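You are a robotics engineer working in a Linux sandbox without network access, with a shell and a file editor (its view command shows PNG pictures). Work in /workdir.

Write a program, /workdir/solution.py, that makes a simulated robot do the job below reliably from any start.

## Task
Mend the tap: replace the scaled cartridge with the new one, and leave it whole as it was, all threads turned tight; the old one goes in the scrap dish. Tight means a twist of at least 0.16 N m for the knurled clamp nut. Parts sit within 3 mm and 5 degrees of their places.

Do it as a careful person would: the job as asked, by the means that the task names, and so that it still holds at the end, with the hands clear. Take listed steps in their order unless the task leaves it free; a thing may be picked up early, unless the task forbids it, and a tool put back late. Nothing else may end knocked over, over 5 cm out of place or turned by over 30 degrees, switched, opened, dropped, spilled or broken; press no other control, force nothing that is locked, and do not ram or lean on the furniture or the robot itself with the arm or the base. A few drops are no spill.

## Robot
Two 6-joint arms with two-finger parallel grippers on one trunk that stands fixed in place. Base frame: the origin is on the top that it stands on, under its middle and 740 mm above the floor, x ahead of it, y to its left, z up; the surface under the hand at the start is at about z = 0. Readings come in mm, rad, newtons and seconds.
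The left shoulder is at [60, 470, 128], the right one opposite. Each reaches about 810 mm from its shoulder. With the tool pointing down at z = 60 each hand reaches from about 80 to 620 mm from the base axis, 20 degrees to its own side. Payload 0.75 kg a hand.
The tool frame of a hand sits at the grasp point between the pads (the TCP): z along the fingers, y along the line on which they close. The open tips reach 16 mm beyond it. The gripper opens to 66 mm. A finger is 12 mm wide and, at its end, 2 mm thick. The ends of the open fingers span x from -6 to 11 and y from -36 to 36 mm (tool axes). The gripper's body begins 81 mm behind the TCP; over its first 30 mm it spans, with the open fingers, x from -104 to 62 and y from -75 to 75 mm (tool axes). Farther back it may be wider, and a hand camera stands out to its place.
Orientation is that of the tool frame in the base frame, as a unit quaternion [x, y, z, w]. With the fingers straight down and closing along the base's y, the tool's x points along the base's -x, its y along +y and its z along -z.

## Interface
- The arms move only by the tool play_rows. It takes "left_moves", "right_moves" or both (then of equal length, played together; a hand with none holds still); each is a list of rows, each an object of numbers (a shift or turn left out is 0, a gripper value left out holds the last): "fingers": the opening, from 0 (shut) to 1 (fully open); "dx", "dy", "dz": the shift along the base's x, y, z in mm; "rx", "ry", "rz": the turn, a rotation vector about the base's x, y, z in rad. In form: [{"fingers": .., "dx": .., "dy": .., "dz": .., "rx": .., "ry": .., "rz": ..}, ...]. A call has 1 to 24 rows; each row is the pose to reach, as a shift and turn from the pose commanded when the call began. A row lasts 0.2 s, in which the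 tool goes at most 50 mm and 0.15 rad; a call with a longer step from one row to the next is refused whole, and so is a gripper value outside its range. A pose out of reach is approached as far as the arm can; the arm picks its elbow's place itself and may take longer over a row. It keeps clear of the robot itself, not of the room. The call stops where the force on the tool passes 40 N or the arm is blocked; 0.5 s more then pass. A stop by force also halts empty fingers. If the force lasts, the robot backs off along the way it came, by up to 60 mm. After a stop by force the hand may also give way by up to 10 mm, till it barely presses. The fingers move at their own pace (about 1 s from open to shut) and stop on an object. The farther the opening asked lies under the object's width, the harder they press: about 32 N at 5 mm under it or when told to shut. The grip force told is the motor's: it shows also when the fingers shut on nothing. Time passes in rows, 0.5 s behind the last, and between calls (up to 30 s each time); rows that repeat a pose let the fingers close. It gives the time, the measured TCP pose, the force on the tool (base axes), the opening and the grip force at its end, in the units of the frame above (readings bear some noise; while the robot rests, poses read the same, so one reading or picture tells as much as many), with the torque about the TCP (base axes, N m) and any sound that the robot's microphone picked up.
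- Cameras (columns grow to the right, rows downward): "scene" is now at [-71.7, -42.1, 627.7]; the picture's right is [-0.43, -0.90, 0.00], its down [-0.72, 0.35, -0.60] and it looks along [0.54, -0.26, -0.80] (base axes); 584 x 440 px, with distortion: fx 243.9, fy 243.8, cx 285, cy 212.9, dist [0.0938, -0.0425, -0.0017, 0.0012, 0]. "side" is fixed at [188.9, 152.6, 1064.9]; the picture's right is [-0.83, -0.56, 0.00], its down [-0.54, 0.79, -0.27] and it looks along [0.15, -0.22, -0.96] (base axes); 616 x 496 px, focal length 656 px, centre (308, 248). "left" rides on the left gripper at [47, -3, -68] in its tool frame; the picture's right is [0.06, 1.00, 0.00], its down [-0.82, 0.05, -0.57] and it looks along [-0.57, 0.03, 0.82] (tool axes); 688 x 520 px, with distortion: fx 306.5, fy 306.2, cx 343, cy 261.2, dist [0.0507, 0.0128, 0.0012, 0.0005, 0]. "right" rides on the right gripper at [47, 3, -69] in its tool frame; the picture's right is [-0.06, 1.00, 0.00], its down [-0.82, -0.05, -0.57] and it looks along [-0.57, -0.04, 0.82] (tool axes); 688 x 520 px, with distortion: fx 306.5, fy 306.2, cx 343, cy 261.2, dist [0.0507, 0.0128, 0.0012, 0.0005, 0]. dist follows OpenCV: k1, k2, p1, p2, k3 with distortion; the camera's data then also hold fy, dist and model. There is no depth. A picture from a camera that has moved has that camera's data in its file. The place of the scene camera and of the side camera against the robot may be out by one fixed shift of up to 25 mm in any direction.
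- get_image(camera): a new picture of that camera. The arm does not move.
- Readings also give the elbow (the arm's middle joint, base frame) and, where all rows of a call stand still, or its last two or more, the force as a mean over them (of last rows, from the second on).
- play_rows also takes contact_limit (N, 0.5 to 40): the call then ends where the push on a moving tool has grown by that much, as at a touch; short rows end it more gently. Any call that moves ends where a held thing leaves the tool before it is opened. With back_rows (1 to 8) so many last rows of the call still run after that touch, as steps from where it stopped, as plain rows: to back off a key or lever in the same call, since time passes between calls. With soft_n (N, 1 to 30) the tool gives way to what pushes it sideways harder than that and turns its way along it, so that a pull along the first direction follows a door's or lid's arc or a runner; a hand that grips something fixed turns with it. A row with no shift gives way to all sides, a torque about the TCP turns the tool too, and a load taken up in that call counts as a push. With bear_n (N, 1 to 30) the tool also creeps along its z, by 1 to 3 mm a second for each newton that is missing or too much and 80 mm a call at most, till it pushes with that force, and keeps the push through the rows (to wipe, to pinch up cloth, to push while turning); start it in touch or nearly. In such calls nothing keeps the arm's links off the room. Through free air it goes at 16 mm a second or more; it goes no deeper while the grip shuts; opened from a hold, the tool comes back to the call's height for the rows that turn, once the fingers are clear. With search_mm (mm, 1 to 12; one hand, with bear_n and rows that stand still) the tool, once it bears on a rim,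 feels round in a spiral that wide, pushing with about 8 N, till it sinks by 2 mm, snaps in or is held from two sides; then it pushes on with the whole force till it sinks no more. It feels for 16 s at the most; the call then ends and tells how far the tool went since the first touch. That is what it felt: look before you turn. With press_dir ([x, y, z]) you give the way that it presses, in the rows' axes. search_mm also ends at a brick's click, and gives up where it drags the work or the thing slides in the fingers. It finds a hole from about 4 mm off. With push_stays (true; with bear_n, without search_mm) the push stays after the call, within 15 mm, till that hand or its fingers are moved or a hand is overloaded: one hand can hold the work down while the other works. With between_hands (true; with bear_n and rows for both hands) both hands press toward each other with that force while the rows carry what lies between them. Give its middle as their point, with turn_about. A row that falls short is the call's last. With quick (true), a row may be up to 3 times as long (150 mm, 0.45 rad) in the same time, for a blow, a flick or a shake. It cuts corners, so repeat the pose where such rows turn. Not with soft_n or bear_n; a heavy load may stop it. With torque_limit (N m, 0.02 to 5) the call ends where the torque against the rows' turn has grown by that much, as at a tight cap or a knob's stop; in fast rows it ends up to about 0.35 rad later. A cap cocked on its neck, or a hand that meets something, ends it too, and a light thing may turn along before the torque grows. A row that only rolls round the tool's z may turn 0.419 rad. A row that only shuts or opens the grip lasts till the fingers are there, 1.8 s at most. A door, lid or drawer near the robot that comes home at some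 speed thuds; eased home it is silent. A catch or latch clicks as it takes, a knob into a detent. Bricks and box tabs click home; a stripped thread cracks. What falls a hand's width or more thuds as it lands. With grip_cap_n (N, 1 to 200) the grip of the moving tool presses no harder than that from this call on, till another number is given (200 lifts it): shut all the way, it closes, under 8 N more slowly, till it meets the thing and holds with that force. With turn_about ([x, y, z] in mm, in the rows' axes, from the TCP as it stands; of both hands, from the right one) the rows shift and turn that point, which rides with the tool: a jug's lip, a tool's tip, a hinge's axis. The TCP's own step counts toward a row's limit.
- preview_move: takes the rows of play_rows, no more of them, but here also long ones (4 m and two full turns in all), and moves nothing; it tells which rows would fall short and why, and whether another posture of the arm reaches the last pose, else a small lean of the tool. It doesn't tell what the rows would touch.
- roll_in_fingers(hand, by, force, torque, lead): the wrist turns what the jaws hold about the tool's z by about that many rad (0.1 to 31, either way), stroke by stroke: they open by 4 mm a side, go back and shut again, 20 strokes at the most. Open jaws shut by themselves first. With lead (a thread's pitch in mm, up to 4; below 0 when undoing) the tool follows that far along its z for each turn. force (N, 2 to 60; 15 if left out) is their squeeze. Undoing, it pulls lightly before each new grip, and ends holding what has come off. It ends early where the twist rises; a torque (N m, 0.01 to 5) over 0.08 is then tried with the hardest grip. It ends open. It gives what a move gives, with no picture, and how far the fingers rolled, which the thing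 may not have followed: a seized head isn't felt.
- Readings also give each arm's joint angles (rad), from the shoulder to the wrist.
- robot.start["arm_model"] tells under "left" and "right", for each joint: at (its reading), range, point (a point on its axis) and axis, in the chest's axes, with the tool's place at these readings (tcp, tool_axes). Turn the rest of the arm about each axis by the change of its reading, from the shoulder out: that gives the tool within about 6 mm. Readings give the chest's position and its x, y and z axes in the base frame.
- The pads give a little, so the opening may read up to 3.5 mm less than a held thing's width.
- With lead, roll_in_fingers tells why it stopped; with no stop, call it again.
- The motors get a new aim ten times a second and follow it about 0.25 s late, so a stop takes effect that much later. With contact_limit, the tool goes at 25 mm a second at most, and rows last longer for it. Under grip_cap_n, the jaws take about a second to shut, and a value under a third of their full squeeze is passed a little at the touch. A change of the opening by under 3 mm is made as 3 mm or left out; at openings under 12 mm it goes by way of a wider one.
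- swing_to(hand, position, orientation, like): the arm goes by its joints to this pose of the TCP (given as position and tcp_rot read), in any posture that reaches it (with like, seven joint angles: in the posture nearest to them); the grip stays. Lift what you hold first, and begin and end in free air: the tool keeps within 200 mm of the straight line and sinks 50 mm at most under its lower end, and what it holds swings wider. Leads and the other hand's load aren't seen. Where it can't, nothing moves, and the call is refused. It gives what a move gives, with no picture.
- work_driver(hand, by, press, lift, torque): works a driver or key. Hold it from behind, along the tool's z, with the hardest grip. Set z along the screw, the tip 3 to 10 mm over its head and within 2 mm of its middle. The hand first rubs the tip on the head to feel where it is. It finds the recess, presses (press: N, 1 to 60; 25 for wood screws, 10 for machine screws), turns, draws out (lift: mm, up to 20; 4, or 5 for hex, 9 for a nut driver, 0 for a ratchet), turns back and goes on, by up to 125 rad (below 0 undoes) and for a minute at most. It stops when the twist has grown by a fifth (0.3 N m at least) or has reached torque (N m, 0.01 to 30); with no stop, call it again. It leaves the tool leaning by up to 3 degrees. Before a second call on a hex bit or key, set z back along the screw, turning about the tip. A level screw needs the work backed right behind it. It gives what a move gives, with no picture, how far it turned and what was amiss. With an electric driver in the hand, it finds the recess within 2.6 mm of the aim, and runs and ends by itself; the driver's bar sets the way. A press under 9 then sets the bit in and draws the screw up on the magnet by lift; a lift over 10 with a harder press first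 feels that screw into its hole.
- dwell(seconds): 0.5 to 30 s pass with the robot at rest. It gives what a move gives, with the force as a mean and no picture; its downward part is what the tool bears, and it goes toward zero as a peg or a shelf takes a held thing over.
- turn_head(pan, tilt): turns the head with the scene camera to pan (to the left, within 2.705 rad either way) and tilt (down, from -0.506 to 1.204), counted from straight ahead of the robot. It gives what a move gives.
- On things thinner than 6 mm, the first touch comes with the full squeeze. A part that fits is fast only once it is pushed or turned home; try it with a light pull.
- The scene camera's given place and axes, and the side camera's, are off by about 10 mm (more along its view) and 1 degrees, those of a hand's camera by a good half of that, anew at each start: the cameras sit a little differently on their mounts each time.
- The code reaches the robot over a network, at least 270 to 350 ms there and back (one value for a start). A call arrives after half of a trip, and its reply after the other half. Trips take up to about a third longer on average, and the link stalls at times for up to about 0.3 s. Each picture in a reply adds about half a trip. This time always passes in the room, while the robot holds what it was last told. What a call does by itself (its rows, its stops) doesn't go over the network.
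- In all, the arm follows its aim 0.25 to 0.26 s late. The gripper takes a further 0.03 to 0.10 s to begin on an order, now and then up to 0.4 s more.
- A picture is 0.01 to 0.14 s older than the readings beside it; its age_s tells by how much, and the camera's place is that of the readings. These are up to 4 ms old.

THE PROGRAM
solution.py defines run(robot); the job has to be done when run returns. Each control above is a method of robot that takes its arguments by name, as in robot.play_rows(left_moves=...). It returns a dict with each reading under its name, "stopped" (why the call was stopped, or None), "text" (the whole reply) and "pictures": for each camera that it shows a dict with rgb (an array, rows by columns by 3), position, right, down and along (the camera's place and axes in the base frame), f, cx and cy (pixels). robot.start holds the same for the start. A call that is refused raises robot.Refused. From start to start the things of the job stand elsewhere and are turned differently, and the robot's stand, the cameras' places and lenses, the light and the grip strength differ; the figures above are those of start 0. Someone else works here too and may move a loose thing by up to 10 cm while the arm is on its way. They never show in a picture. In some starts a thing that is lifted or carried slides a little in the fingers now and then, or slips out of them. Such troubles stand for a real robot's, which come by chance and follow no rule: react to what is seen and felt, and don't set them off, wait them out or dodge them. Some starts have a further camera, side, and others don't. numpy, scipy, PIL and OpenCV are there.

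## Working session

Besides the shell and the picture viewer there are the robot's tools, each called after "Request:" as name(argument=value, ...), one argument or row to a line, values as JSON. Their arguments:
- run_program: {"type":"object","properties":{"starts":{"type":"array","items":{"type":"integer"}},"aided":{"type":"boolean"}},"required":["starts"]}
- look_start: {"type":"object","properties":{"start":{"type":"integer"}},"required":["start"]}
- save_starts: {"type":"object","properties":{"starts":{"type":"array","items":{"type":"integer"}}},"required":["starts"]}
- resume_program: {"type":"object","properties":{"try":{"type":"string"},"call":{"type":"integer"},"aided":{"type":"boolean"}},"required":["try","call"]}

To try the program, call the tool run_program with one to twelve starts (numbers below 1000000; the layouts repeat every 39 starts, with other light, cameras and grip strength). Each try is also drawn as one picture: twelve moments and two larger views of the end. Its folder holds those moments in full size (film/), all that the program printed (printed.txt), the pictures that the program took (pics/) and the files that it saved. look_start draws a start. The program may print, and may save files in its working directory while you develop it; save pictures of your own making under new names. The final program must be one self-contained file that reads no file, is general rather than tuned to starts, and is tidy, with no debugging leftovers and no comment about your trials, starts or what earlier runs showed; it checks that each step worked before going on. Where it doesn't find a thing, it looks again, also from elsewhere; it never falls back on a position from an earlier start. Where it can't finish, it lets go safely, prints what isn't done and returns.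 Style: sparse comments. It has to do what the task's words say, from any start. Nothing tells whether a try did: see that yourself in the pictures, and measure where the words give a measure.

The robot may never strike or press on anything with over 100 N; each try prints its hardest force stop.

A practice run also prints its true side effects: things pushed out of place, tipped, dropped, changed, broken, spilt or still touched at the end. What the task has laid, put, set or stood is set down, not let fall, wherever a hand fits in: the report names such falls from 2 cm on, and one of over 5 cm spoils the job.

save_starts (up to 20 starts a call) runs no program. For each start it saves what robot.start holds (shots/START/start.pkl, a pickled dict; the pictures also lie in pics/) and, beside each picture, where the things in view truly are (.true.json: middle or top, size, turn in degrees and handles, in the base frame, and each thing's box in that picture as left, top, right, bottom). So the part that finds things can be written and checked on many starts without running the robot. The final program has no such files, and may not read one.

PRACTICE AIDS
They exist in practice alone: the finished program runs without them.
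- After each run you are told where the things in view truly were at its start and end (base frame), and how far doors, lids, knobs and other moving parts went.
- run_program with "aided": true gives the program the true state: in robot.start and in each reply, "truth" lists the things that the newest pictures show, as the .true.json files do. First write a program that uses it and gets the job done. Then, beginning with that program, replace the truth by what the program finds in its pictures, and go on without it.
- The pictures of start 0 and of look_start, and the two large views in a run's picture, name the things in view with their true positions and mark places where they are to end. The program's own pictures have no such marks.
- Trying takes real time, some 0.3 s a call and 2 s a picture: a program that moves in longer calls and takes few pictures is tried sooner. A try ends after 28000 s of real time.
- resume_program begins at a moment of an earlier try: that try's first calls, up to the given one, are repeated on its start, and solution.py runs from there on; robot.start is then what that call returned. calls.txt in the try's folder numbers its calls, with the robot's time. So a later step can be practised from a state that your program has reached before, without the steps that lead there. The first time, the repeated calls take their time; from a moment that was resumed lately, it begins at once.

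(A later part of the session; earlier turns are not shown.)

```bash
cd /workdir && awk '$1>=335 && $1<=481' runs/020_start2/printed.txt | grep -v settle | cut -c1-150
```

```text
 335 p63  == 7 fit the new cartridge t 594 real 960
 335 p63   plan new cartridge fit_on left [-59.89   0.  ] [316.15  36.91  98.  ]
 339 p64     look 57 60 [316.26  38.51] 55.24 [ 0.06 -0.2  -0.35  0.25 -0.32  0.13]
 339 p64    find clamp nut 0.62 [239.49 -45.32]
 339 p64     measure clamp nut outline 0.36 colour 0.65 [2.49 1.31 0.  ] tilt [0. 0.] spin 0.0 at [241.98 -44.01   8.  ]
 339 p64     measure new cartridge outline 0.43 colour 0.61 [-0.51 -0.98  0.  ] tilt [0. 0.] spin 0.0 at [312.74  33.93 102.1 ]
 339 p64        T new cartridge [315.  30.] z [102.0, 182.0] yaw 76.0 tilt 10
 342 p65     look 42 42 [316.35  38.78] 55.29 [-0.35 -0.16 -0.07 -0.28  0.18  0.06]
 342 p65     measure new cartridge outline 0.35 colour 0.59 [ 0.49 -0.63  0.  ] tilt [0. 0.] spin 0.0 at [313.33  33.57 102.1 ]
 344 p65     grip 30.4 32.8
 345 p65        drive 2.5 went -1.07 [316.16  32.7  145.57] F [ -1.9   5.  -14.1] 29.6
 346 p65        drive 5.16 went -4.89 [315.89  34.15 150.46] F [ -5.3   7.7 -16.3] 29.2
 347 p65        drive 8.12 went -0.09 [315.89  34.07 150.56] F [ 10.5 -15.7  -4.9] 29.2
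 348 p65        drive 10.11 went -1.18 [315.8   34.14 151.74] F [  7.  -10.4  -8.8] 29.2
 349 p65        drive 13.07 went -0.07 [315.78  34.17 151.81] F [  2.8  -4.9 -15.8] 29.2
 350 p65        drive 1.02 went -17.51 [316.37  33.36 169.31] F [ 3.6 -6.1 -3.6] 29.2
 352 p66     look 50 50 [315.46  38.99] 54.83 [-0.39 -0.3  -0.24 -0.03 -0.06  0.23]
 352 p66     measure new cartridge outline 0.39 colour 0.69 [-1.3   0.37  1.17] tilt [-0.22  0.18] spin 0.0 at [312.68  36.61 133.71]
 352 p66     measure new cartridge outline 0.41 colour 0.68 [-1.36  2.67 -2.71] tilt [ 2.62 -4.65] spin 0.0 at [311.32  39.28 131.01]
 352 p66     measure new cartridge outline 0.41 colour 0.68 [ 0.01 -0.01  0.01] tilt [ 2.61 -4.62] spin 0.0 at [311.32  39.27 131.02]
 352 p66     in hand [ 7.06 -0.75 43.84] [-6.23 -0.08] width 29.2
 352 p66        T new cartridge [315.  33.] z [133.0, 210.0] yaw 76.0 tilt 4
 354 p67     look 37 37 [315.43  38.97] 54.87 [-0.49 -0.15 -0.23 -0.41 -0.14  0.01]
 354 p67     measure new cartridge outline 0.44 colour 0.65 [-0.28 -0.29 -0.09] tilt [ 0.25 -0.49] spin 0.0 at [314.99  37.07 124.26]
 354 p67     measure new cartridge outline 0.44 colour 0.64 [-0.13  0.31 -0.12] tilt [ 0.49 -0.91] spin 0.0 at [314.86  37.39 124.15]
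 354 p67     measure new cartridge outline 0.44 colour 0.65 [-0.14  0.24 -0.23] tilt [ 0.5  -0.93] spin 0.0 at [314.85  37.32 124.03]
 354 p67     in hand [ 6.95 -1.14 43.95] [-6.23 -0.08] width 29.2
 354 p67        T new cartridge [317.  34.] z [126.0, 203.0] yaw 75.0 tilt 6
 358 p67        drive 0.65 went 3.22 [317.86  36.91 161.71] F [ 3.5 -4.5  4.6] 29.2
 359 p67        drive 0.0 went 6.21 [316.76  36.77 155.5 ] F [ 4.9 -9.1  5.2] 29.2
 360 p67        drive 2.57 went 0.91 [316.13  36.36 154.59] F [ 2.4 -5.5 11.2] 29.2
 361 p67        drive 5.32 went 0.19 [316.06  36.42 154.4 ] F [ 1.4 -2.2  8.1] 29.2
 362 p67        drive 5.98 went 2.71 [315.41  36.65 151.69] F [-2.8  4.1  4.5] 29.2
 363 p67        drive 8.93 went -0.0 [315.4   36.57 151.69] F [ 0.5 -2.5 13. ] 29.2
 364 p67        drive 11.17 went 0.81 [315.59  36.43 150.88] F [ 2.3 -4.9 16.8] 29.2
 365 p67        drive 12.84 went 1.49 [315.41  36.48 149.39] F [ 1.7 -4.  16.7] 29.2
 366 p67        drive 13.79 went 2.37 [315.47  36.11 147.02] F [ 1.  -3.4 16.6] 29.2
 367 p67        drive 16.71 went -0.02 [315.44  36.23 147.04] F [ 1.6 -3.6 18.9] 29.2
 368 p67        drive 19.49 went 0.15 [315.44  36.21 146.89] F [-2.3  0.9 18.9] 29.2
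 369 p67        drive 22.23 went 0.19 [315.45  36.3  146.7 ] F [-1.2  0.2 19.9] 29.2
 370 p67        drive 22.99 went 2.6 [315.51  36.76 144.1 ] F [-1.5  1.1 19.6] 29.2
 371 p67        drive 24.48 went 1.85 [315.65  36.7  142.26] F [ 0.7 -4.1 26.3] 29.2
 372 p67        drive 25.0 went 2.89 [315.82  36.64 139.36] F [ 2.6 -4.8 29.2] 28.9
 376 p68     look 49 49 [315.6   38.78] 54.79 [-0.54 -0.24 -0.12 -0.24  0.05  0.27]
 376 p68     measure new cartridge outline 0.59 colour 0.74 [-0.14  0.77 -4.46] tilt [0. 0.] spin 0.0 at [313.27  38.85  93.54]
 376 p68        T new cartridge [316.  35.] z [98.0, 175.0] yaw 75.0 tilt 5
 376 p68        T tap [318.4  34.4] z [8.0, 116.0] yaw -125.0 tilt 0
 376 p68        T new cartridge [316.  35.] z [98.0, 175.0] yaw 75.0 tilt 5
 377 p68  == 7 fit the new cartridge t 662 real 1083
 377 p68   plan new cartridge fit_on left [-59.56   0.  ] [315.6   38.78  98.  ]
 379 p69     look 63 63 [315.57  38.81] 54.83 [-0.08 -0.37 -0.15  0.11  0.12  0.13]
 379 p69     measure new cartridge outline 0.56 colour 0.73 [-0.23  0.48  0.  ] tilt [0. 0.] spin 0.0 at [313.01  39.36  93.54]
 379 p69        T new cartridge [316.  35.] z [98.0, 175.0] yaw 75.0 tilt 5
 382 p70     look 40 40 [315.59  38.83] 54.93 [-0.24 -0.52 -0.28 -0.29  0.17 -0.04]
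 382 p70     measure new cartridge outline 0.44 colour 0.72 [ 1.23 -2.33  0.  ] tilt [0. 0.] spin 0.0 at [314.26  37.05  93.54]
 385 p70     grip 28.9 33.1
 386 p70        drive 3.29 went -0.18 [317.39  34.81 132.98] F [ -1.1   2.2 -15.2] 28.9
 387 p70        drive 6.28 went -0.04 [317.28  34.77 133.01] F [ -3.5   5.6 -19.2] 28.9
 388 p70        drive 8.94 went -0.41 [317.16  34.83 133.42] F [ -3.1   5.6 -21.2] 28.9
 389 p70        drive 11.54 went -0.5 [317.08  34.82 133.92] F [  6.8  -9.7 -13.7] 28.9
 390 p70        drive 13.79 went -0.89 [317.15  34.77 134.81] F [  1.4  -0.4 -17.7] 28.9
 391 p70        drive 14.3 went -2.9 [317.18  34.45 137.71] F [  0.7   0.6 -19.6] 28.9
 392 p70        drive 13.3 went -4.64 [317.09  34.67 142.36] F [ -1.3   0.9 -17. ] 28.9
 393 p70        drive 14.59 went -2.01 [317.17  34.49 144.37] F [  2.8  -1.8 -17.2] 28.9
 394 p70        drive 0.0 went -20.74 [318.29  31.64 165.1 ] F [ 0.  -1.4 -7. ] 28.9
 396 p71     look 48 48 [315.56  38.91] 54.77 [-0.44 -0.06  0.03  0.13  0.13  0.42]
 396 p71     measure new cartridge outline 0.49 colour 0.66 [-1.72  0.43  2.65] tilt [-0.46  0.43] spin 0.0 at [309.67  36.   125.8 ]
 396 p71     measure new cartridge outline 0.49 colour 0.65 [ 0.06 -0.1   0.1 ] tilt [-0.56  0.61] spin 0.0 at [309.72  35.9  125.9 ]
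 396 p71     measure new cartridge outline 0.49 colour 0.65 [ 0.08 -0.13 -0.  ] tilt [-0.54  0.57] spin 0.0 at [309.74  35.87 125.79]
 396 p71     in hand [ 4.72 -1.27 36.61] [ 0.19 -0.18] width 28.9
 396 p71        T new cartridge [312.  34.] z [127.0, 205.0] yaw 75.0 tilt 5
 398 p72     look 49 49 [315.45  38.85] 54.87 [-0.09 -0.38 -0.04 -0.25  0.41 -0.08]
 398 p72     measure new cartridge outline 0.5 colour 0.65 [0.01 0.26 0.16] tilt [ 0.11 -0.2 ] spin 0.0 at [314.72  39.8  126.09]
 398 p72     measure new cartridge outline 0.54 colour 0.66 [-0.87  1.57 -1.15] tilt [ 1.57 -2.69] spin 0.0 at [313.85  41.36 124.94]
 398 p72     measure new cartridge outline 0.54 colour 0.66 [0. 0. 0.] tilt [ 1.57 -2.69] spin 0.0 at [313.85  41.36 124.94]
 398 p72     in hand [ 6.73 -1.08 37.62] [-2.7  -0.18] width 28.9
 398 p72        T new cartridge [317.  37.] z [128.0, 205.0] yaw 75.0 tilt 4
 402 p72        drive 2.37 went 1.19 [319.62  34.49 159.07] F [  9.3 -13.8   3.3] 28.9
 403 p72        drive 4.0 went 2.07 [318.52  34.48 157.01] F [  7.6 -11.8   3. ] 28.9
 404 p72        drive 1.83 went 6.07 [317.52  35.4  150.93] F [ 1.8 -3.  -1.4] 28.9
 405 p72        drive 2.09 went 3.71 [317.51  34.78 147.23] F [ 4.2 -5.9  9.7] 28.9
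 406 p72        drive 5.4 went 0.09 [317.5   34.77 147.14] F [ 2.6 -5.  14.7] 28.9
 407 p72        drive 8.28 went 0.11 [317.46  34.77 147.02] F [ 1.4 -1.2 13.3] 28.9
 408 p72        drive 11.02 went 0.27 [317.31  34.77 146.75] F [-4.2  6.5 12. ] 28.9
 409 p72        drive 13.68 went 0.36 [317.19  35.11 146.39] F [ 2.4 -2.3 19.5] 28.9
 410 p72        drive 12.3 went 5.16 [316.95  35.04 141.23] F [ 1.6 -0.5 16.9] 28.9
 411 p72        drive 14.11 went 1.44 [317.14  35.11 139.79] F [ 2.1 -3.6 20.7] 28.9
 412 p72        drive 16.88 went 0.24 [317.08  35.26 139.55] F [ 2.4 -1.1 23.8] 28.9
 413 p72        drive 19.83 went 0.01 [317.15  35.18 139.54] F [-1.8  3.5 22.3] 28.9
 414 p72        drive 21.6 went 1.41 [317.06  35.15 138.13] F [ 0.5  0.8 25. ] 28.9
 415 p72        drive 21.63 went 3.47 [317.42  34.78 134.66] F [ 0.6 -0.2 23.6] 28.9
 416 p72        drive 23.21 went 1.63 [317.44  34.6  133.03] F [ 0.5 -1.7 28. ] 28.5
 417 p72        drive 26.0 went 0.2 [317.51  34.65 132.84] F [-3.   4.1 26.6] 28.5
 418 p72        drive 28.76 went 0.26 [317.55  34.55 132.58] F [ 4.1 -5.6 38.1] 28.5
 422 p73     look 59 59 [315.72  38.46] 54.85 [-0.37 -0.28 -0.07 -0.22  0.19  0.16]
 422 p73     measure new cartridge outline 0.61 colour 0.73 [-0.6   2.73 -2.75] tilt [0. 0.] spin 0.0 at [313.45  40.87  95.25]
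 422 p73        T new cartridge [316.  36.] z [98.0, 175.0] yaw 75.0 tilt 5
 422 p73        T tap [318.4  33.4] z [8.0, 116.0] yaw -125.0 tilt 0
 422 p73        T new cartridge [316.  36.] z [98.0, 175.0] yaw 75.0 tilt 5
 422 p73     measure new cartridge outline 0.6 colour 0.74 [-0.19  0.44  0.  ] tilt [0. 0.] spin 0.0 at [313.26  41.3   98.  ]
 422 p73     stem 0.6 [ 0.92  3.71 98.  ]
 422 p73  == 8 fit the thrust collar t 725 real 1205
 422 p73   plan thrust collar fit_on left [-87.84   0.  ] [313.21  41.35 134.  ]
 424 p74     look 22 23 [315.57  37.41] 54.77 [-0.02  0.66  0.72 -0.42  0.35 -0.24]
 424 p74     measure thrust collar outline 0.84 colour 1.0 [0.12 0.03 0.  ] tilt [0. 0.] spin 0.0 at [473.33 251.69   8.  ]
 424 p74        T thrust collar [476. 247.] z [8.0, 16.0] yaw -125.0 tilt 0
 428 p75     look 19 19 [315.01  37.06] 54.76 [-0.17  0.5   0.46 -0.06  0.15  0.08]
 428 p75     measure thrust collar outline 0.76 colour 1.0 [0.12 0.09 0.  ] tilt [0. 0.] spin 0.0 at [473.44 251.77   8.  ]
 430 p75     grip 27.3 23.1
 432 p76     look 0 0 [315.01  37.04] 54.76 [-0.34  0.18  0.38  0.02  0.26  0.2 ]
 432 p76     measure thrust collar outline 0.65 colour 1.0 [ 0.02 -1.54 -2.27] tilt [ 0.51 -0.1 ] spin 0.0 at [470.01 249.45  83.08]
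 432 p76     measure thrust collar outline 0.65 colour 1.0 [0.05 0.43 0.51] tilt [ 0.57 -1.71] spin 0.0 at [470.05 249.88  83.59]
 432 p76     measure thrust collar outline 0.65 colour 1.0 [-0.    0.26  0.29] tilt [ 0.55 -1.19] spin 0.0 at [470.   249.72  83.37]
 432 p76     in hand [ 0.42  0.01 20.88] [ 0.44 -0.6 ] width 27.3
 432 p76        T thrust collar [472. 246.] z [85.0, 93.0] yaw -125.0 tilt 1
 434 p77     look 52 52 [315.81  38.29] 54.77 [ 0.28 -0.35 -0.18  0.32  0.05  0.04]
 434 p77     measure thrust collar outline 0.66 colour 1.0 [-0.09  0.41  0.47] tilt [-0.29  0.59] spin 0.0 at [312.92  40.26 185.56]
 434 p77     measure thrust collar outline 0.68 colour 1.0 [0.09 0.05 0.07] tilt [-0.22 -1.6 ] spin 0.0 at [313.01  40.32 185.62]
 434 p77     measure thrust collar outline 0.67 colour 1.0 [-0.    0.1   0.11] tilt [-0.21 -1.77] spin 0.0 at [312.91  40.37 185.67]
 434 p77     in hand [ 0.83 -0.07 20.4 ] [ 0.44 -0.6 ] width 27.3
 434 p77        T thrust collar [315.  37.] z [186.0, 195.0] yaw -125.0 tilt 1
 437 p78     look 50 50 [315.84  38.37] 54.69 [ 0.25 -0.33 -0.13  0.37  0.11  0.03]
 437 p78     measure thrust collar outline 0.63 colour 1.0 [ 0.18 -0.56 -0.7 ] tilt [-0.02 -0.39] spin 0.0 at [313.95  40.31 158.31]
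 437 p78     measure thrust collar outline 0.64 colour 1.0 [-0.01  0.37  0.28] tilt [ 0.02 -2.43] spin 0.0 at [313.95  40.68 158.59]
 437 p78     measure thrust collar outline 0.64 colour 1.0 [-0.01  0.34  0.24] tilt [ 0.02 -2.32] spin 0.0 at [313.95  40.65 158.55]
 437 p78     in hand [ 0.25  0.11 21.09] [ 0.44 -0.6 ] width 27.3
 437 p78        T thrust collar [316.  37.] z [160.0, 168.0] yaw -126.0 tilt 0
 444 p78        drive 0.03 went 3.96 [313.62  40.34 169.32] F [ 10.8 -17.5   4.6] 27.3
 445 p78        drive 2.24 went 1.5 [313.15  40.06 167.82] F [ 10.5 -16.5   4.2] 27.3
 446 p78        drive 5.39 went 0.43 [313.13  40.05 167.39] F [ 5.2 -8.7  2.5] 27.3
 447 p78        drive 5.8 went 3.03 [313.35  39.71 164.35] F [  8.8 -13.9   4.8] 27.3
 448 p78        drive 6.05 went 3.21 [313.64  39.67 161.15] F [  8.7 -13.5   4.8] 27.3
 449 p78        drive 6.23 went 3.29 [313.74  39.36 157.86] F [ 10.4 -15.4   4.5] 27.3
 450 p78        drive 8.55 went 0.85 [313.75  39.23 157.01] F [ 5.8 -8.8  2.7] 27.3
 451 p78        drive 10.46 went 1.33 [313.86  39.76 155.68] F [ 10.7 -16.9   9.2] 27.3
 452 p78        drive 13.46 went 0.11 [313.91  39.76 155.57] F [  8.4 -14.1  10.9] 27.3
 453 p78        drive 16.26 went 0.32 [313.79  40.01 155.26] F [ 2.1 -2.5  5.9] 27.3
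 457 p79     look 60 60 [315.79  38.6 ] 54.71 [-0.25 -0.27 -0.05  0.07  0.26  0.37]
 457 p79     measure thrust collar outline 0.76 colour 0.83 [-0.02  0.85  1.27] tilt [0. 0.] spin 0.0 at [313.69  41.58 135.44]
 457 p79        T thrust collar [316.  37.] z [134.0, 145.0] yaw -126.0 tilt 6
 457 p79        T tap [318.4  33.4] z [8.0, 116.0] yaw -125.0 tilt 0
 457 p79        T new cartridge [316.  36.] z [97.0, 175.0] yaw 75.0 tilt 6
 461 p79        drive 0.42 went 3.53 [314.07  38.05 161.11] F [  9.1 -15.4   5. ] 23.4
 462 p79        drive 3.74 went 0.21 [314.11  38.09 160.9 ] F [  8.3 -14.7   7.1] 23.4
 463 p79        drive 6.68 went 0.14 [314.01  38.2  160.76] F [ 4.3 -6.1  5. ] 23.4
 464 p79        drive 9.79 went -0.05 [313.97  38.27 160.81] F [ 6.  -8.7  7.8] 23.4
 465 p79        drive 12.87 went -0.01 [313.92  38.2  160.82] F [ 4.2 -5.5  7.6] 23.4
 466 p79        drive 15.84 went 0.09 [314.01  38.21 160.73] F [ 3.  -7.5 11.4] 23.4
 467 p79        drive 18.75 went 0.18 [314.02  38.38 160.55] F [  7.7 -12.5  17.2] 23.4
 468 p79        drive 21.82 went -0.05 [313.81  38.63 160.6 ] F [-0.6  2.1 11.2] 23.8
 469 p79        drive 24.04 went 1.01 [314.5   38.41 159.59] F [  7.5 -11.2  20.4] 23.8
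 470 p79        drive 27.01 went 0.05 [314.49  38.43 159.54] F [ 3.1 -5.1 19.1] 23.8
 471 p79        drive 29.72 went 0.41 [314.79  38.28 159.13] F [-4.   6.3 16.1] 24.2
 477 p80     look 58 58 [315.66  38.84] 54.73 [-0.21 -0.28 -0.22  0.07 -0.06  0.21]
 477 p80     measure thrust collar outline 0.74 colour 0.83 [ 1.14 -0.01  1.27] tilt [0. 0.] spin 0.0 at [314.7   41.81 135.27]
 477 p80        T thrust collar [317.  37.] z [133.0, 144.0] yaw -125.0 tilt 4
 477 p80        T tap [318.4  33.4] z [8.0, 116.0] yaw -125.0 tilt 0
 477 p80        T new cartridge [317.  36.] z [97.0, 174.0] yaw 75.0 tilt 4
 477 p80     measure thrust collar outline 0.74 colour 0.83 [ 0.   -0.38  0.  ] tilt [0. 0.] spin 0.0 at [314.7   41.43 134.  ]
 477 p80     stem 0.64 [ 1.67  2.36 98.  ]
 477 p80  == 9 fit the clamp nut t 812 real 1370
 477 p80   plan clamp nut fit_on left [-55.5   0. ] [315.66  38.84 104.  ]
 479 p81     look 18 29 [315.42  39.02] 55.02 [-0.48  0.42  0.07 -0.2  -0.14 -0.24]
 479 p81     measure clamp nut outline 0.26 colour 0.55 [-7.78 -3.46  0.  ] tilt [0. 0.] spin 0.0 at [234.2  -47.47   8.  ]
 481 p82     look 16 28 [315.47  39.01] 54.99 [-0.42  0.08 -0.2  -0.15 -0.34 -0.18]
 481 p82    find clamp nut 0.98 [232.88 -59.48]
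 481 p82     measure clamp nut outline 0.69 colour 0.97 [-0.78 -0.24  0.  ] tilt [0. 0.] spin 0.0 at [232.1  -59.72   8.  ]
 481 p82  == 9 fit the clamp nut t 818 real 1377
 481 p82   plan clamp nut fit_on left [-72.   0.] [315.47  39.01 104.  ]
```

```bash
cd /workdir && awk '$1>=199 && $1<=322' runs/020_start6/printed.txt | grep -v -e settle -e "look " | cut -c1-150; grep -n Trying runs/020_start6/printed.txt
```

```text
 199 p48     measure thrust collar outline 0.84 colour 1.0 [-0.44 -0.09  0.  ] tilt [0. 0.] spin 0.0 at [249.32 -49.24   8.  ]
 199 p48        T thrust collar [242. -52.] z [8.0, 16.0] yaw -116.0 tilt 0
 199 p48  == 6 put the old cartridge in the scrap dish t 383 real 603
 199 p48   plan old cartridge scrap right [51.84  0.  ] [ 281.8  -278.42   12.  ]
 201 p49     measure old cartridge outline 0.63 colour 0.97 [0.3  0.68 0.  ] tilt [0. 0.] spin 0.0 at [380.19 -61.98  98.  ]
 201 p49        T old cartridge [373. -66.] z [98.0, 172.0] yaw -127.0 tilt 1
 205 p50     measure old cartridge outline 0.55 colour 1.0 [0.14 0.18 0.  ] tilt [0. 0.] spin 0.0 at [380.09 -61.94  98.  ]
 206 p50     grip 28.5 33.1
 207 p50        drive 3.08 went -0.23 [382.16 -59.33 139.81] F [ -9.4 -10.1 -15.5] 28.5
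 208 p50        drive 5.49 went -0.56 [381.47 -59.46 140.36] F [ -8.6 -10.2 -15.4] 28.5
 209 p50        drive 8.23 went -0.18 [381.38 -59.65 140.54] F [  0.6   1.4 -10.4] 28.5
 210 p50        drive 11.1 went 0.0 [381.38 -59.65 140.54] F [ 2.4  3.9 -9.7] 28.5
 211 p50        drive 12.32 went -2.02 [381.54 -59.6  142.56] F [ -6.5  -7.3 -18.4] 28.5
 212 p50        drive 14.37 went -0.99 [381.94 -59.54 143.55] F [ -4.   -5.9 -17.3] 28.5
 213 p50        drive 16.33 went -1.09 [381.85 -59.38 144.64] F [ -3.3  -4.5 -18.6] 28.5
 214 p50        drive 18.42 went -0.94 [382.13 -59.1  145.58] F [ -9.4 -10.4 -15.9] 28.5
 215 p50        drive 18.13 went -3.83 [382.33 -58.91 149.4 ] F [ -5.4  -5.6 -13.3] 28.5
 216 p50        drive 17.67 went -4.03 [382.33 -58.63 153.44] F [ -7.1  -8.8 -14.8] 28.5
 217 p50        drive 14.5 went -7.37 [383.56 -56.93 160.8 ] F [ 2.6  2.8 -5.3] 28.5
 219 p51     measure old cartridge outline 0.56 colour 1.0 [-0.01  0.03 -0.13] tilt [0.32 0.03] spin 0.0 at [380.68 -61.31 125.04]
 219 p51     measure old cartridge outline 0.56 colour 1.0 [-0.21 -0.31 -0.29] tilt [0.83 0.67] spin 0.0 at [380.47 -61.62 124.75]
 219 p51     measure old cartridge outline 0.56 colour 1.0 [0.25 0.32 0.2 ] tilt [-0.08 -0.47] spin 0.0 at [380.93 -61.   125.24]
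 219 p51     in hand [ 3.43  0.03 41.69] [-0.3  -0.16] width 28.5
 219 p51        T old cartridge [374. -66.] z [125.0, 199.0] yaw -127.0 tilt 1
 221 p52     measure old cartridge outline 0.55 colour 1.0 [-0.03 -0.06  0.02] tilt [-0.55 -0.04] spin 0.0 at [ 282.41 -278.     94.87]
 221 p52     measure old cartridge outline 0.55 colour 1.0 [-0.06 -0.06 -0.13] tilt [-0.43  0.11] spin 0.0 at [ 282.35 -278.06   94.74]
 221 p52     measure old cartridge outline 0.55 colour 1.0 [-0.05 -0.06 -0.1 ] tilt [-0.44  0.1 ] spin 0.0 at [ 282.37 -278.06   94.77]
 221 p52     in hand [ 3.5   0.01 41.67] [-0.3  -0.16] width 28.5
 221 p52        T old cartridge [ 273. -281.] z [95.0, 170.0] yaw -127.0 tilt 0
 221 p52    find scrap dish 0.8 [ 278.02 -298.14]
 225 p52        drive 0.44 went 2.67 [ 358.17 -212.92   51.16] F [0.9 0.8 4.1] 28.5
 226 p52        drive 2.01 went 1.83 [ 358.3  -212.73   49.33] F [0.8 1.  7.3] 28.5
 227 p52        drive 6.17 went -0.1 [ 358.38 -212.64   49.44] F [-1.7 -1.6 12.4] 28.5
 227 p52     down at [ 356.63 -215.24    7.74]
 231 p53     measure old cartridge outline 0.63 colour 0.93 [-1.04 -0.4   0.  ] tilt [0. 0.] spin 0.0 at [ 355.59 -215.64    8.  ]
 231 p53        T old cartridge [ 348. -219.] z [8.0, 82.0] yaw -127.0 tilt 0
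 232 p53  == 6 put the old cartridge in the scrap dish t 437 real 686
 232 p53   plan old cartridge scrap right [40.72  0.  ] [ 278.02 -298.14   12.  ]
 234 p54     measure old cartridge outline 0.65 colour 0.97 [-0.15  0.12  0.  ] tilt [0. 0.] spin 0.0 at [ 355.43 -215.52    8.  ]
 234 p54        T old cartridge [ 348. -219.] z [8.0, 82.0] yaw -127.0 tilt 0
 237 p55     measure old cartridge outline 0.49 colour 0.93 [ 0.09 -0.27  0.  ] tilt [0. 0.] spin 0.0 at [ 355.52 -215.79    8.  ]
 239 p55     grip 28.3 32.7
 241 p56     measure old cartridge outline 0.53 colour 1.0 [ 0.62  0.33 -0.64] tilt [-0.03  0.08] spin 0.0 at [ 355.51 -215.22   85.43]
 241 p56     measure old cartridge outline 0.53 colour 1.0 [-0.03  0.09  0.31] tilt [-0.34 -0.18] spin 0.0 at [ 355.48 -215.13   85.74]
 241 p56     measure old cartridge outline 0.53 colour 1.0 [0.06 0.05 0.16] tilt [-0.28 -0.14] spin 0.0 at [ 355.57 -215.17   85.59]
 241 p56     in hand [ 2.62 -0.15 40.07] [-0.1  0.3] width 28.3
 241 p56        T old cartridge [ 347. -219.] z [86.0, 160.0] yaw -128.0 tilt 0
 243 p57     measure old cartridge outline 0.56 colour 1.0 [-0.1  -0.09 -0.  ] tilt [-0.09 -0.2 ] spin 0.0 at [ 279.5  -297.63   95.04]
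 243 p57     measure old cartridge outline 0.57 colour 1.0 [0.13 0.15 0.3 ] tilt [-0.45 -0.52] spin 0.0 at [ 279.63 -297.47   95.35]
 243 p57     measure old cartridge outline 0.57 colour 1.0 [0.14 0.12 0.27] tilt [-0.43 -0.5 ] spin 0.0 at [ 279.64 -297.5    95.32]
 243 p57     in hand [ 2.75 -0.15 40.07] [-0.1  0.3] width 28.3
 243 p57        T old cartridge [ 271. -301.] z [96.0, 170.0] yaw -127.0 tilt 0
 243 p57    find scrap dish 0.71 [ 272.71 -286.65]
 246 p57        drive 2.89 went 1.67 [ 274.49 -285.25   53.94] F [0.9 0.3 4.2] 28.3
 247 p57        drive 3.56 went 2.7 [ 274.41 -285.86   51.25] F [1.  0.7 7.7] 28.3
 247 p57     down at [ 272.49 -287.69   11.17]
 251 p58     measure old cartridge outline 0.63 colour 0.95 [-0.93  0.    0.  ] tilt [0. 0.] spin 0.0 at [ 271.55 -287.69   12.  ]
 251 p58        T old cartridge [ 263. -290.] z [12.0, 86.0] yaw -128.0 tilt 0
 251 p58  == 7 fit the new cartridge t 468 real 728
 251 p58   plan new cartridge fit_on right [18.21  0.  ] [380.2  -61.88  98.  ]
 253 p59     measure new cartridge outline 0.67 colour 0.77 [ 0.96 -0.91  0.  ] tilt [0. 0.] spin 0.0 at [ 471.73 -202.14    8.  ]
 253 p59        T new cartridge [ 464. -207.] z [8.0, 82.0] yaw -55.0 tilt 0
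 256 p60     measure new cartridge outline 0.63 colour 0.73 [ 0.08 -0.23  0.  ] tilt [0. 0.] spin 0.0 at [ 471.81 -202.37    8.  ]
 258 p60     grip 28.3 33.6
 260 p61     measure new cartridge outline 0.6 colour 0.59 [ 0.01 -0.03  0.04] tilt [ 0.44 -0.09] spin 0.0 at [ 471.54 -202.13   84.95]
 260 p61     measure new cartridge outline 0.61 colour 0.59 [0.18 0.08 0.23] tilt [-0.01 -0.24] spin 0.0 at [ 471.73 -202.06   85.18]
 260 p61     measure new cartridge outline 0.61 colour 0.59 [0.22 0.07 0.27] tilt [-0.09 -0.26] spin 0.0 at [ 471.76 -202.06   85.22]
 260 p61     in hand [ 3.41 -0.03 39.02] [ 0.36 -0.13] width 28.3
 260 p61        T new cartridge [ 464. -208.] z [85.0, 159.0] yaw -55.0 tilt 1
 262 p62     measure new cartridge outline 0.63 colour 0.69 [-0.13 -0.03  0.13] tilt [-0.24 -0.12] spin 0.0 at [381.13 -64.5  128.76]
 262 p62     measure new cartridge outline 0.63 colour 0.69 [0.15 0.05 0.12] tilt [-0.51 -0.2 ] spin 0.0 at [381.28 -64.46 128.87]
 262 p62     measure new cartridge outline 0.63 colour 0.69 [0.19 0.06 0.14] tilt [-0.57 -0.22] spin 0.0 at [381.33 -64.44 128.9 ]
 262 p62     in hand [ 3.54 -0.01 38.89] [ 0.36 -0.13] width 28.3
 262 p62        T new cartridge [375. -69.] z [129.0, 203.0] yaw -55.0 tilt 0
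 270 p62        drive 0.0 went 4.09 [382.6  -59.86 154.1 ] F [12.5 16.6  2.9] 28.3
 271 p62        drive 2.0 went 1.56 [382.8  -60.14 152.55] F [11.8 15.9  4.8] 28.3
 272 p62        drive 5.27 went 0.01 [382.72 -60.21 152.54] F [10.1 13.5  7.2] 28.3
 273 p62        drive 7.07 went 1.32 [382.64 -60.56 151.22] F [8.4 9.1 5.6] 28.3
 274 p62        drive 9.87 went 0.1 [382.58 -60.7  151.12] F [ 9.8 12.8  9.8] 28.3
 275 p62        drive 12.86 went -0.17 [382.54 -60.75 151.29] F [-6.9 -7.6 -2. ] 28.3
 276 p62        drive 15.46 went 0.33 [382.41 -60.98 150.96] F [5.3 6.8 9.7] 28.3
 277 p62        drive 18.29 went 0.08 [382.47 -61.   150.89] F [-0.8 -1.4  7.8] 28.3
 278 p62        drive 19.46 went 2.08 [381.84 -61.56 148.81] F [ 2.2  4.6 11. ] 28.3
 279 p62        drive 20.46 went 2.37 [382.08 -61.64 146.44] F [ 4.   4.8 12.7] 28.3
 280 p62        drive 23.07 went 0.32 [382.08 -61.63 146.12] F [ 1.6  2.2 14.3] 28.3
 281 p62        drive 24.36 went 1.93 [382.13 -61.84 144.19] F [ 3.1  4.9 16.3] 28.3
 282 p62        drive 24.18 went 3.75 [382.44 -61.71 140.44] F [ 4.3  5.1 16.1] 28.3
 283 p62        drive 23.94 went 3.77 [382.5  -61.84 136.67] F [ 3.4  4.6 16.8] 28.3
 284 p62        drive 26.8 went 0.04 [382.46 -61.86 136.63] F [ 4.9  5.8 21.2] 28.3
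 285 p62        drive 29.68 went -0.04 [382.4  -62.03 136.66] F [ 5.4  8.5 25.1] 28.3
 289 p63     measure new cartridge outline 0.74 colour 0.74 [-0.25  0.08  0.18] tilt [0. 0.] spin 0.0 at [378.73 -62.84  98.18]
 289 p63        T new cartridge [373. -67.] z [98.0, 172.0] yaw -55.0 tilt 0
 289 p63        T tap [373.4 -67. ] z [8.0, 116.0] yaw -127.0 tilt 0
 289 p63        T new cartridge [373. -67.] z [98.0, 172.0] yaw -55.0 tilt 0
 289 p63     measure new cartridge outline 0.74 colour 0.74 [0.04 0.   0.  ] tilt [0. 0.] spin 0.0 at [378.78 -62.84  98.  ]
 289 p63     stem 0.74 [-0.78  0.03 98.  ]
 289 p63  == 8 fit the thrust collar t 528 real 833
 289 p63   plan thrust collar fit_on right [65.78  0.  ] [378.78 -62.79 134.  ]
 291 p64     measure thrust collar outline 0.85 colour 1.0 [-0.39 -0.09  0.  ] tilt [0. 0.] spin 0.0 at [248.93 -49.33   8.  ]
 291 p64        T thrust collar [242. -52.] z [8.0, 16.0] yaw -116.0 tilt 0
 294 p65     measure thrust collar outline 0.75 colour 1.0 [-0.03 -0.57  0.  ] tilt [0. 0.] spin 0.0 at [248.9 -49.9   8. ]
 296 p65     grip 27.6 23.1
 298 p66     measure thrust collar outline 0.72 colour 0.98 [ 0.4   0.42 -1.09] tilt [ 0.05 -0.1 ] spin 0.0 at [248.87 -49.3   84.69]
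 298 p66     measure thrust collar outline 0.72 colour 0.98 [ 0.05  0.13 -0.14] tilt [-0.13 -0.51] spin 0.0 at [248.92 -49.17  84.55]
 298 p66     measure thrust collar outline 0.72 colour 0.98 [ 0.08  0.18 -0.2 ] tilt [-0.21 -0.69] spin 0.0 at [248.95 -49.12  84.49]
 298 p66     in hand [ 2.94 -0.2  20.3 ] [ 0.15 -0.  ] width 27.6
 298 p66        T thrust collar [242. -52.] z [86.0, 94.0] yaw -116.0 tilt 0
 300 p67     measure thrust collar outline 0.64 colour 0.85 [ 0.17  0.45 -0.59] tilt [-0.15  0.16] spin 0.0 at [379.93 -63.12 182.37]
 300 p67     measure thrust collar outline 0.65 colour 0.83 [-0.29 -0.46  0.64] tilt [1.04 2.69] spin 0.0 at [379.64 -63.58 183.01]
 300 p67     measure thrust collar outline 0.65 colour 0.84 [-0.13 -0.27  0.36] tilt [0.74 2.06] spin 0.0 at [379.8  -63.39 182.73]
 300 p67     in hand [ 2.46 -0.16 20.88] [ 0.15 -0.  ] width 27.6
 300 p67        T thrust collar [373. -68.] z [183.0, 191.0] yaw -117.0 tilt 0
 302 p68     measure thrust collar outline 0.65 colour 0.83 [ 0.01  0.12 -0.05] tilt [0.57 0.09] spin 0.0 at [378.32 -62.79 160.62]
 302 p68     measure thrust collar outline 0.67 colour 0.8 [-0.27 -0.66  0.78] tilt [1.7  2.57] spin 0.0 at [378.05 -63.44 161.4 ]
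 302 p68     measure thrust collar outline 0.67 colour 0.81 [-0.26 -0.58  0.71] tilt [1.58 2.31] spin 0.0 at [378.06 -63.37 161.32]
 302 p68     in hand [ 2.34 -0.12 20.94] [ 0.15 -0.  ] width 27.6
 302 p68        T thrust collar [371. -67.] z [161.0, 170.0] yaw -116.0 tilt 1
 305 p68        drive 1.39 went 2.33 [379.72 -61.08 172.8 ] F [13.5 15.5  5.2] 27.6
 306 p68        drive 0.72 went 4.8 [379.29 -60.71 168.  ] F [14.  16.8  4.3] 27.6
 307 p68        drive 3.55 went 0.59 [379.7  -60.66 167.41] F [14.3 17.3  6.8] 27.6
 308 p68        drive 6.45 went -0.02 [379.8  -61.03 167.43] F [-3.6 -4.2 -4.3] 27.6
 309 p68        drive 8.02 went 1.6 [379.87 -61.05 165.83] F [8.5 9.8 4.8] 27.6
 310 p68        drive 10.91 went 0.0 [379.88 -61.13 165.83] F [4.3 5.4 3.4] 27.6
 311 p68        drive 13.49 went 0.38 [379.88 -61.13 165.44] F [-0.8 -0.6  2.6] 27.6
 312 p68        drive 14.2 went 2.65 [379.68 -61.04 162.8 ] F [4.8 5.5 5.6] 27.6
 313 p68        drive 13.2 went 4.7 [379.86 -61.23 158.1 ] F [5.3 6.4 6. ] 27.6
 314 p68        drive 14.77 went 1.61 [379.92 -61.34 156.49] F [3.4 3.2 5. ] 27.6
 315 p68        drive 15.51 went 2.6 [379.79 -61.29 153.89] F [10.1 12.5 12.5] 27.6
 316 p68        drive 18.47 went -0.08 [379.83 -61.24 153.97] F [1.  0.9 9.1] 27.6
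 317 p68        drive 21.3 went 0.06 [379.79 -61.38 153.91] F [ 7.7  9.1 17.7] 27.6
 321 p69     measure thrust collar outline 0.75 colour 0.83 [-0.47 -0.31  0.6 ] tilt [0. 0.] spin 0.0 at [378.4  -63.95 134.6 ]
 321 p69        T thrust collar [372. -68.] z [134.0, 142.0] yaw -116.0 tilt 1
 321 p69        T tap [372.4 -67. ] z [8.0, 116.0] yaw -127.0 tilt 0
 321 p69        T new cartridge [372. -67.] z [98.0, 172.0] yaw -55.0 tilt 1
 321 p69     measure thrust collar outline 0.76 colour 0.83 [0.11 0.04 0.  ] tilt [0. 0.] spin 0.0 at [378.5 -63.9 134. ]
 321 p69     stem 0.69 [-1.12  0.14 98.  ]
 321 p69  == 9 fit the clamp nut t 580 real 937
 321 p69   plan clamp nut fit_on right [-23.48   0.  ] [379.49 -62.96 104.  ]
324:Trying again: the scrap dish has been moved
```

```bash
cd /workdir && awk '$1>=508 && $1<=640' runs/020_start2/printed.txt | grep -v -e settle -e "look " -e measure | cut -c1-130; echo; awk '$1>=322 && $1<=470' runs/020_start6/printed.txt | grep -e turn -e " T " -e grip -e == | cut -c1-130
```

```text
 508 p88        T clamp nut [318.  34.] z [109.0, 150.0] yaw 74.0 tilt 0
 508 p88        T tap [318.4  33.4] z [8.0, 116.0] yaw -125.0 tilt 0
 508 p88        T new cartridge [317.  35.] z [98.0, 173.0] yaw 75.0 tilt 2
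 508 p88     stem 0.67 [ 0.82  1.69 98.  ]
 510 p89        T clamp nut [318.  34.] z [109.0, 150.0] yaw 74.0 tilt 0
 516 p91        T clamp nut [318.  34.] z [109.0, 150.0] yaw 74.0 tilt 0
 516 p91        T tap [318.4  33.4] z [8.0, 116.0] yaw -125.0 tilt 0
 521 p91     grip 45.2 15.9 [ 0.28  0.04 -0.04]
 522 p91        drive 2.63 went -0.0 [315.24  40.17 134.37] F [ 2.3 -2.9  9.4] 45.2
 523 p91     turn -0.94 [0.36 0.   0.02] [  9.2 -16.3  11.8] 45.2 133.68
 524 p91     turn 0.93 [-0.36 -0.17  0.07] [-2.1  1.1 -0.4] 45.2 132.79
 525 p91     turn 2.8 [-0.32  0.02  0.1 ] [-1.3  1.6  3.1] 45.2 132.46
 529 p92        T clamp nut [318.  34.] z [107.0, 148.0] yaw 116.0 tilt 0
 529 p92        T tap [317.4  34.4] z [8.0, 116.0] yaw -125.0 tilt 0
 532 p92     grip 44.1 16.0 [-0.19  0.05  0.07]
 533 p92        drive 2.41 went 0.23 [315.69  37.92 140.94] F [ 4.1 -5.9 13. ] 44.1
 534 p92     turn -0.93 [-0.02  0.14  0.02] [-1.3  0.6  6.3] 44.1 140.38
 535 p92     turn 0.94 [0.4  0.42 0.05] [ 1.9 -3.9  7.5] 44.1 139.99
 536 p92     turn 2.81 [-0.03 -0.14  0.07] [ 1.6 -1.3  7.7] 44.1 139.43
 540 p93        T clamp nut [318.  34.] z [106.0, 147.0] yaw 156.0 tilt 0
 540 p93        T tap [318.4  33.4] z [8.0, 116.0] yaw -125.0 tilt 0
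 541 p93     grip 44.9 16.2 [-0.2  -0.16  0.03]
 542 p93        drive 1.89 went 0.82 [316.12  36.87 139.1 ] F [-0.7  1.5  7. ] 44.5
 543 p93     turn -0.94 [-0.24  0.05  0.09] [-4.   4.9  4.1] 44.5 138.63
 544 p93     turn 0.93 [0.33 0.37 0.04] [-5.7  9.7  3.1] 44.5 137.85
 545 p93     turn 2.8 [-0.14 -0.09  0.09] [ 0.4 -0.6  6.3] 44.5 137.31
 549 p94        T clamp nut [318.  34.] z [105.0, 146.0] yaw -167.0 tilt 0
 549 p94        T tap [318.4  33.4] z [8.0, 116.0] yaw -125.0 tilt 0
 552 p94     grip 45.2 15.4 [ 0.15  0.27 -0.02]
 553 p94        drive 2.54 went 0.09 [315.72  38.69 136.58] F [ 1.7 -2.1  7.7] 45.2
 554 p94     turn -2.1 [0.32 0.32 0.04] [ 2.  -2.4 10.6] 45.2 136.39
 555 p94     turn -1.4 [0.38 0.   0.08] [-1.9  3.7  5.1] 45.2 136.13
 556 p94     turn -0.7 [0.41 0.19 0.14] [  6.4 -11.2  11.3] 44.1 135.25
 557 p94     turn -0.0 [-0.16  0.07  0.2 ] [-3.1  4.   2.5] 44.5 134.49
 558 p94     turn 0.66 [0.27 0.1  0.45] [ 1.5 -2.5  4.5] 44.1 133.95
 560 p94     turn 0.67 [0.23 0.1  0.8 ] [ 2.5 -5.6  7.7] 43.7 133.92
 568 p95        T clamp nut [317.  34.] z [104.0, 145.0] yaw 72.0 tilt 0
 568 p95        T tap [316.9  33.7] z [8.0, 116.0] yaw -126.0 tilt 0
 568 p95        T new cartridge [317.  34.] z [98.0, 173.0] yaw 75.0 tilt 0
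 568 p95     stem 0.72 [ 0.01  0.18 98.  ]
 568 p95  == 10 fit the limiter ring t 966 real 1678
 568 p95   plan limiter ring fit_on left [-80.37   0.  ] [315.23  38.8  149.  ]
 570 p96        T limiter ring [476. 171.] z [8.0, 16.0] yaw -123.0 tilt 0
 574 p97     grip 28.5 22.6
 576 p98     in hand [ 1.96 -0.07 21.46] [0.11 0.28] width 28.5
 576 p98        T limiter ring [474. 172.] z [84.0, 92.0] yaw -123.0 tilt 1
 578 p99     in hand [ 1.96  0.   21.28] [0.11 0.28] width 28.5
 578 p99        T limiter ring [318.  35.] z [187.0, 196.0] yaw -125.0 tilt 1
 582 p99        drive 0.52 went 3.4 [315.99  36.68 193.08] F [  9.7 -15.7   5.3] 28.5
 583 p99        drive 2.0 went 2.31 [315.84  36.88 190.77] F [ 10.6 -16.7   8.4] 28.5
 584 p99        drive 3.69 went 2.05 [315.35  36.94 188.72] F [  8.7 -15.8   6. ] 28.5
 585 p99        drive 5.97 went 0.88 [315.41  36.9  187.84] F [  7.  -11.8   6. ] 28.5
 586 p99        drive 5.37 went 4.19 [315.27  36.86 183.65] F [  5.5 -10.1   4.7] 28.5
 587 p99        drive 5.2 went 3.69 [315.21  37.21 179.96] F [  8.2 -12.7   5.8] 28.5
 588 p99        drive 4.68 went 4.1 [315.3   37.05 175.86] F [  7.8 -12.9   5.8] 28.5
 589 p99        drive 3.58 went 4.76 [315.39  37.03 171.09] F [  7.4 -13.5   5.3] 28.5
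 590 p99        drive 5.36 went 1.45 [315.3   36.96 169.64] F [  9.  -16.1   9.1] 28.5
 591 p99        drive 8.42 went -0.03 [315.18  37.1  169.67] F [  8.5 -15.6  10.7] 28.5
 592 p99        drive 11.43 went -0.0 [315.11  37.27 169.67] F [  8.5 -14.1  13.3] 28.5
 596 p100       T limiter ring [317.  35.] z [149.0, 158.0] yaw -125.0 tilt 1
 596 p100       T tap [316.9  33.7] z [8.0, 116.0] yaw -126.0 tilt 0
 596 p100       T new cartridge [317.  34.] z [98.0, 173.0] yaw 75.0 tilt 1
 596 p100    stem 0.66 [ 0.39  1.21 98.  ]
 596 p100 == 11 fit the shroud t 1013 real 1776
 596 p100  plan shroud fit_on left [-35.68   0.  ] [315.45  38.89  98.  ]
 598 p101       T shroud [387. 233.] z [8.0, 69.0] yaw -124.0 tilt 0
 603 p102    grip 50.7 33.0
 605 p103    in hand [ 3.03 -0.01 47.9 ] [0.18 0.05] width 50.7
 605 p103       T shroud [388. 233.] z [83.0, 145.0] yaw -124.0 tilt 0
 607 p104    in hand [ 2.99  0.14 48.05] [0.18 0.05] width 50.7
 607 p104       T shroud [317.  35.] z [185.0, 247.0] yaw -126.0 tilt 0
 609 p105    in hand [ 2.99 -0.03 48.12] [0.18 0.05] width 50.7
 609 p105       T shroud [318.  33.] z [155.0, 217.0] yaw -126.0 tilt 1
 614 p105       drive 0.0 went 4.24 [318.71  36.26 193.43] F [ 12.1 -17.4   5.4] 50.7
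 615 p105       drive 0.0 went 8.37 [318.58  35.43 185.06] F [ 12.4 -19.4   5.8] 50.7
 616 p105       drive 0.06 went 7.93 [318.05  35.91 177.12] F [ 12.1 -18.8   4.8] 50.7
 617 p105       drive 0.66 went 7.31 [318.53  35.55 169.82] F [ 12.4 -18.5   3.6] 50.7
 618 p105       drive 0.76 went 7.88 [318.35  35.59 161.94] F [  9.7 -14.4   3.6] 50.7
 619 p105       drive 0.0 went 10.02 [317.94  35.97 151.92] F [ 11.7 -17.7   3. ] 50.7
 620 p105       drive 3.27 went 4.23 [317.86  36.33 147.69] F [  7.4 -11.2   2.7] 50.7
 621 p105       drive 6.12 went 0.21 [318.05  36.21 147.49] F [  9.  -14.9   6. ] 50.7
 622 p105       drive 9.13 went -0.0 [318.05  36.13 147.49] F [  8.6 -13.7   8. ] 50.7
 623 p105       drive 12.08 went 0.09 [318.13  36.14 147.4 ] F [ 4.3 -6.9  8.4] 50.7
 624 p105       drive 15.1 went 0.0 [317.78  36.6  147.4 ] F [ 2.9 -4.9  7.5] 50.7
 625 p105       drive 18.05 went 0.14 [317.86  36.52 147.25] F [-5.3  6.9  4.2] 50.7
 626 p105       drive 20.84 went 0.26 [317.53  36.66 147.  ] F [ 6.9 -9.9 18.4] 50.7
 627 p105       drive 22.84 went 1.21 [317.88  36.3  145.78] F [ 0.5 -1.1 22.4] 50.7
 628 p105       drive 23.52 went 2.69 [317.72  36.44 143.1 ] F [-2.3  4.1 20.1] 50.7
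 629 p105       drive 25.4 went 1.41 [317.81  36.34 141.69] F [ 2.7 -3.4 26.2] 50.7
 633 p106       T shroud [317.  34.] z [98.0, 160.0] yaw -126.0 tilt 0
 633 p106       T tap [316.9  33.7] z [8.0, 116.0] yaw -126.0 tilt 0
 633 p106       T new cartridge [317.  34.] z [98.0, 173.0] yaw 75.0 tilt 1
 633 p106    stem 0.67 [ 0.4   0.76 98.  ]
 633 p106 == 12 fit the lever t 1073 real 1891
 633 p106  plan lever fit_on left [-86.2   0. ] [314.8   39.52 160.  ]
 635 p107       T lever [237.4 203.8] z [8.0, 46.0] yaw -123.0 tilt 0

 323 p70        T clamp nut [ 303. -158.] z [8.0, 49.0] yaw 74.0 tilt 0
 328 p71     grip 44.6 32.7
 330 p72        T clamp nut [ 303. -160.] z [86.0, 128.0] yaw 74.0 tilt 1
 332 p73        T clamp nut [373. -66.] z [181.0, 222.0] yaw 75.0 tilt 0
 335 p74        T clamp nut [373. -67.] z [123.0, 165.0] yaw 74.0 tilt 1
 347 p75        T clamp nut [373. -67.] z [109.0, 150.0] yaw 78.0 tilt 0
 347 p75        T tap [372.4 -67. ] z [8.0, 116.0] yaw -127.0 tilt 0
 347 p75        T new cartridge [372. -67.] z [98.0, 172.0] yaw -55.0 tilt 0
 349 p76        T clamp nut [373. -67.] z [109.0, 150.0] yaw 78.0 tilt 0
 354 p78        T clamp nut [373. -67.] z [109.0, 150.0] yaw 78.0 tilt 0
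 354 p78        T tap [372.4 -67. ] z [8.0, 116.0] yaw -127.0 tilt 0
 359 p78     grip 44.6 15.9 [-0.28  0.1  -0.04]
 361 p78     turn -0.94 [0.05 0.25 0.11] [ 8.3 10.  -0.5] 44.1 136.98
 362 p78     turn 0.92 [ 0.55 -0.38  0.11] [ 5.4  3.8 -0.3] 44.1 136.74
 363 p78     turn 2.79 [-0.05  0.04  0.05] [8.6 9.3 1.2] 44.1 136.34
 367 p79        T clamp nut [372. -67.] z [107.0, 149.0] yaw 115.0 tilt 0
 367 p79        T tap [372.  -66.6] z [8.0, 116.0] yaw -128.0 tilt 0
 371 p79     grip 45.2 16.2 [-0.29  0.14 -0.07]
 373 p79     turn -0.94 [-0.21  0.31  0.03] [ 8.9 10.5  2. ] 45.2 137.09
 374 p79     turn 0.92 [ 0.5  -0.3   0.07] [4.4 3.8 0.8] 45.2 136.61
 375 p79     turn 2.79 [ 0.22 -0.09  0.07] [0.9 0.  1.7] 45.2 136.25
 379 p80        T clamp nut [372. -67.] z [106.0, 147.0] yaw 156.0 tilt 0
 379 p80        T tap [372.  -66.6] z [8.0, 116.0] yaw -128.0 tilt 0
 382 p80     grip 45.0 16.4 [-0.22  0.12  0.02]
 384 p80     turn -0.94 [-0.33  0.13  0.06] [5.6 6.1 1.1] 45.0 136.65
 385 p80     turn 0.92 [ 0.01 -0.24  0.07] [6.  6.4 3.1] 44.8 136.07
 386 p80     turn 2.79 [ 0.05 -0.14  0.09] [ 0.4 -0.1 -0.5] 44.6 135.82
 390 p81        T clamp nut [372. -67.] z [105.0, 146.0] yaw -163.0 tilt 0
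 390 p81        T tap [372.  -66.6] z [8.0, 116.0] yaw -128.0 tilt 0
 392 p81     grip 44.3 16.0 [-0.28  0.18 -0.04]
 394 p81     turn -2.1 [0.06 0.03 0.07] [-1.8 -2.6  3.5] 44.3 135.59
 395 p81     turn -1.41 [ 0.05 -0.09  0.06] [-1.1 -2.4  5.1] 44.3 135.59
 396 p81     turn -0.72 [-0.08  0.32  0.19] [2.2 2.5 5.8] 44.3 135.37
 397 p81     turn -0.01 [-0.1  -0.07  0.15] [1.3 0.4 3.6] 44.5 134.61
 398 p81     turn 0.65 [ 0.33 -0.11  0.5 ] [-2.8 -6.   0.5] 44.3 134.52
 400 p81     turn 0.65 [ 0.31 -0.16  0.84] [-2.6 -7.6  0.1] 43.9 134.52
 408 p82        T clamp nut [372. -67.] z [104.0, 145.0] yaw 59.0 tilt 0
 408 p82        T tap [372.  -66.6] z [8.0, 116.0] yaw -128.0 tilt 0
 408 p82        T new cartridge [372. -68.] z [98.0, 172.0] yaw -55.0 tilt 0
 408 p82  == 10 fit the limiter ring t 732 real 1186
 410 p83        T limiter ring [ 421. -323.] z [8.0, 16.0] yaw -126.0 tilt 0
 414 p84     grip 28.5 22.1
 416 p85        T limiter ring [ 421. -324.] z [85.0, 93.0] yaw -126.0 tilt 1
 418 p86        T limiter ring [372. -66.] z [183.0, 191.0] yaw -128.0 tilt 0
 436 p87        T limiter ring [372. -67.] z [149.0, 157.0] yaw -127.0 tilt 0
 436 p87        T tap [372.  -66.6] z [8.0, 116.0] yaw -128.0 tilt 0
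 436 p87        T new cartridge [372. -68.] z [98.0, 172.0] yaw -55.0 tilt 0
 436 p87  == 11 fit the shroud t 780 real 1255
 438 p88        T shroud [ 228. -127.] z [8.0, 69.0] yaw -129.0 tilt 0
 443 p89     grip 50.7 32.3
 445 p90        T shroud [ 229. -128.] z [86.0, 148.0] yaw -129.0 tilt 0
 447 p91        T shroud [374. -66.] z [182.0, 243.0] yaw -129.0 tilt 0
 449 p92        T shroud [373. -69.] z [155.0, 217.0] yaw -128.0 tilt 1
```

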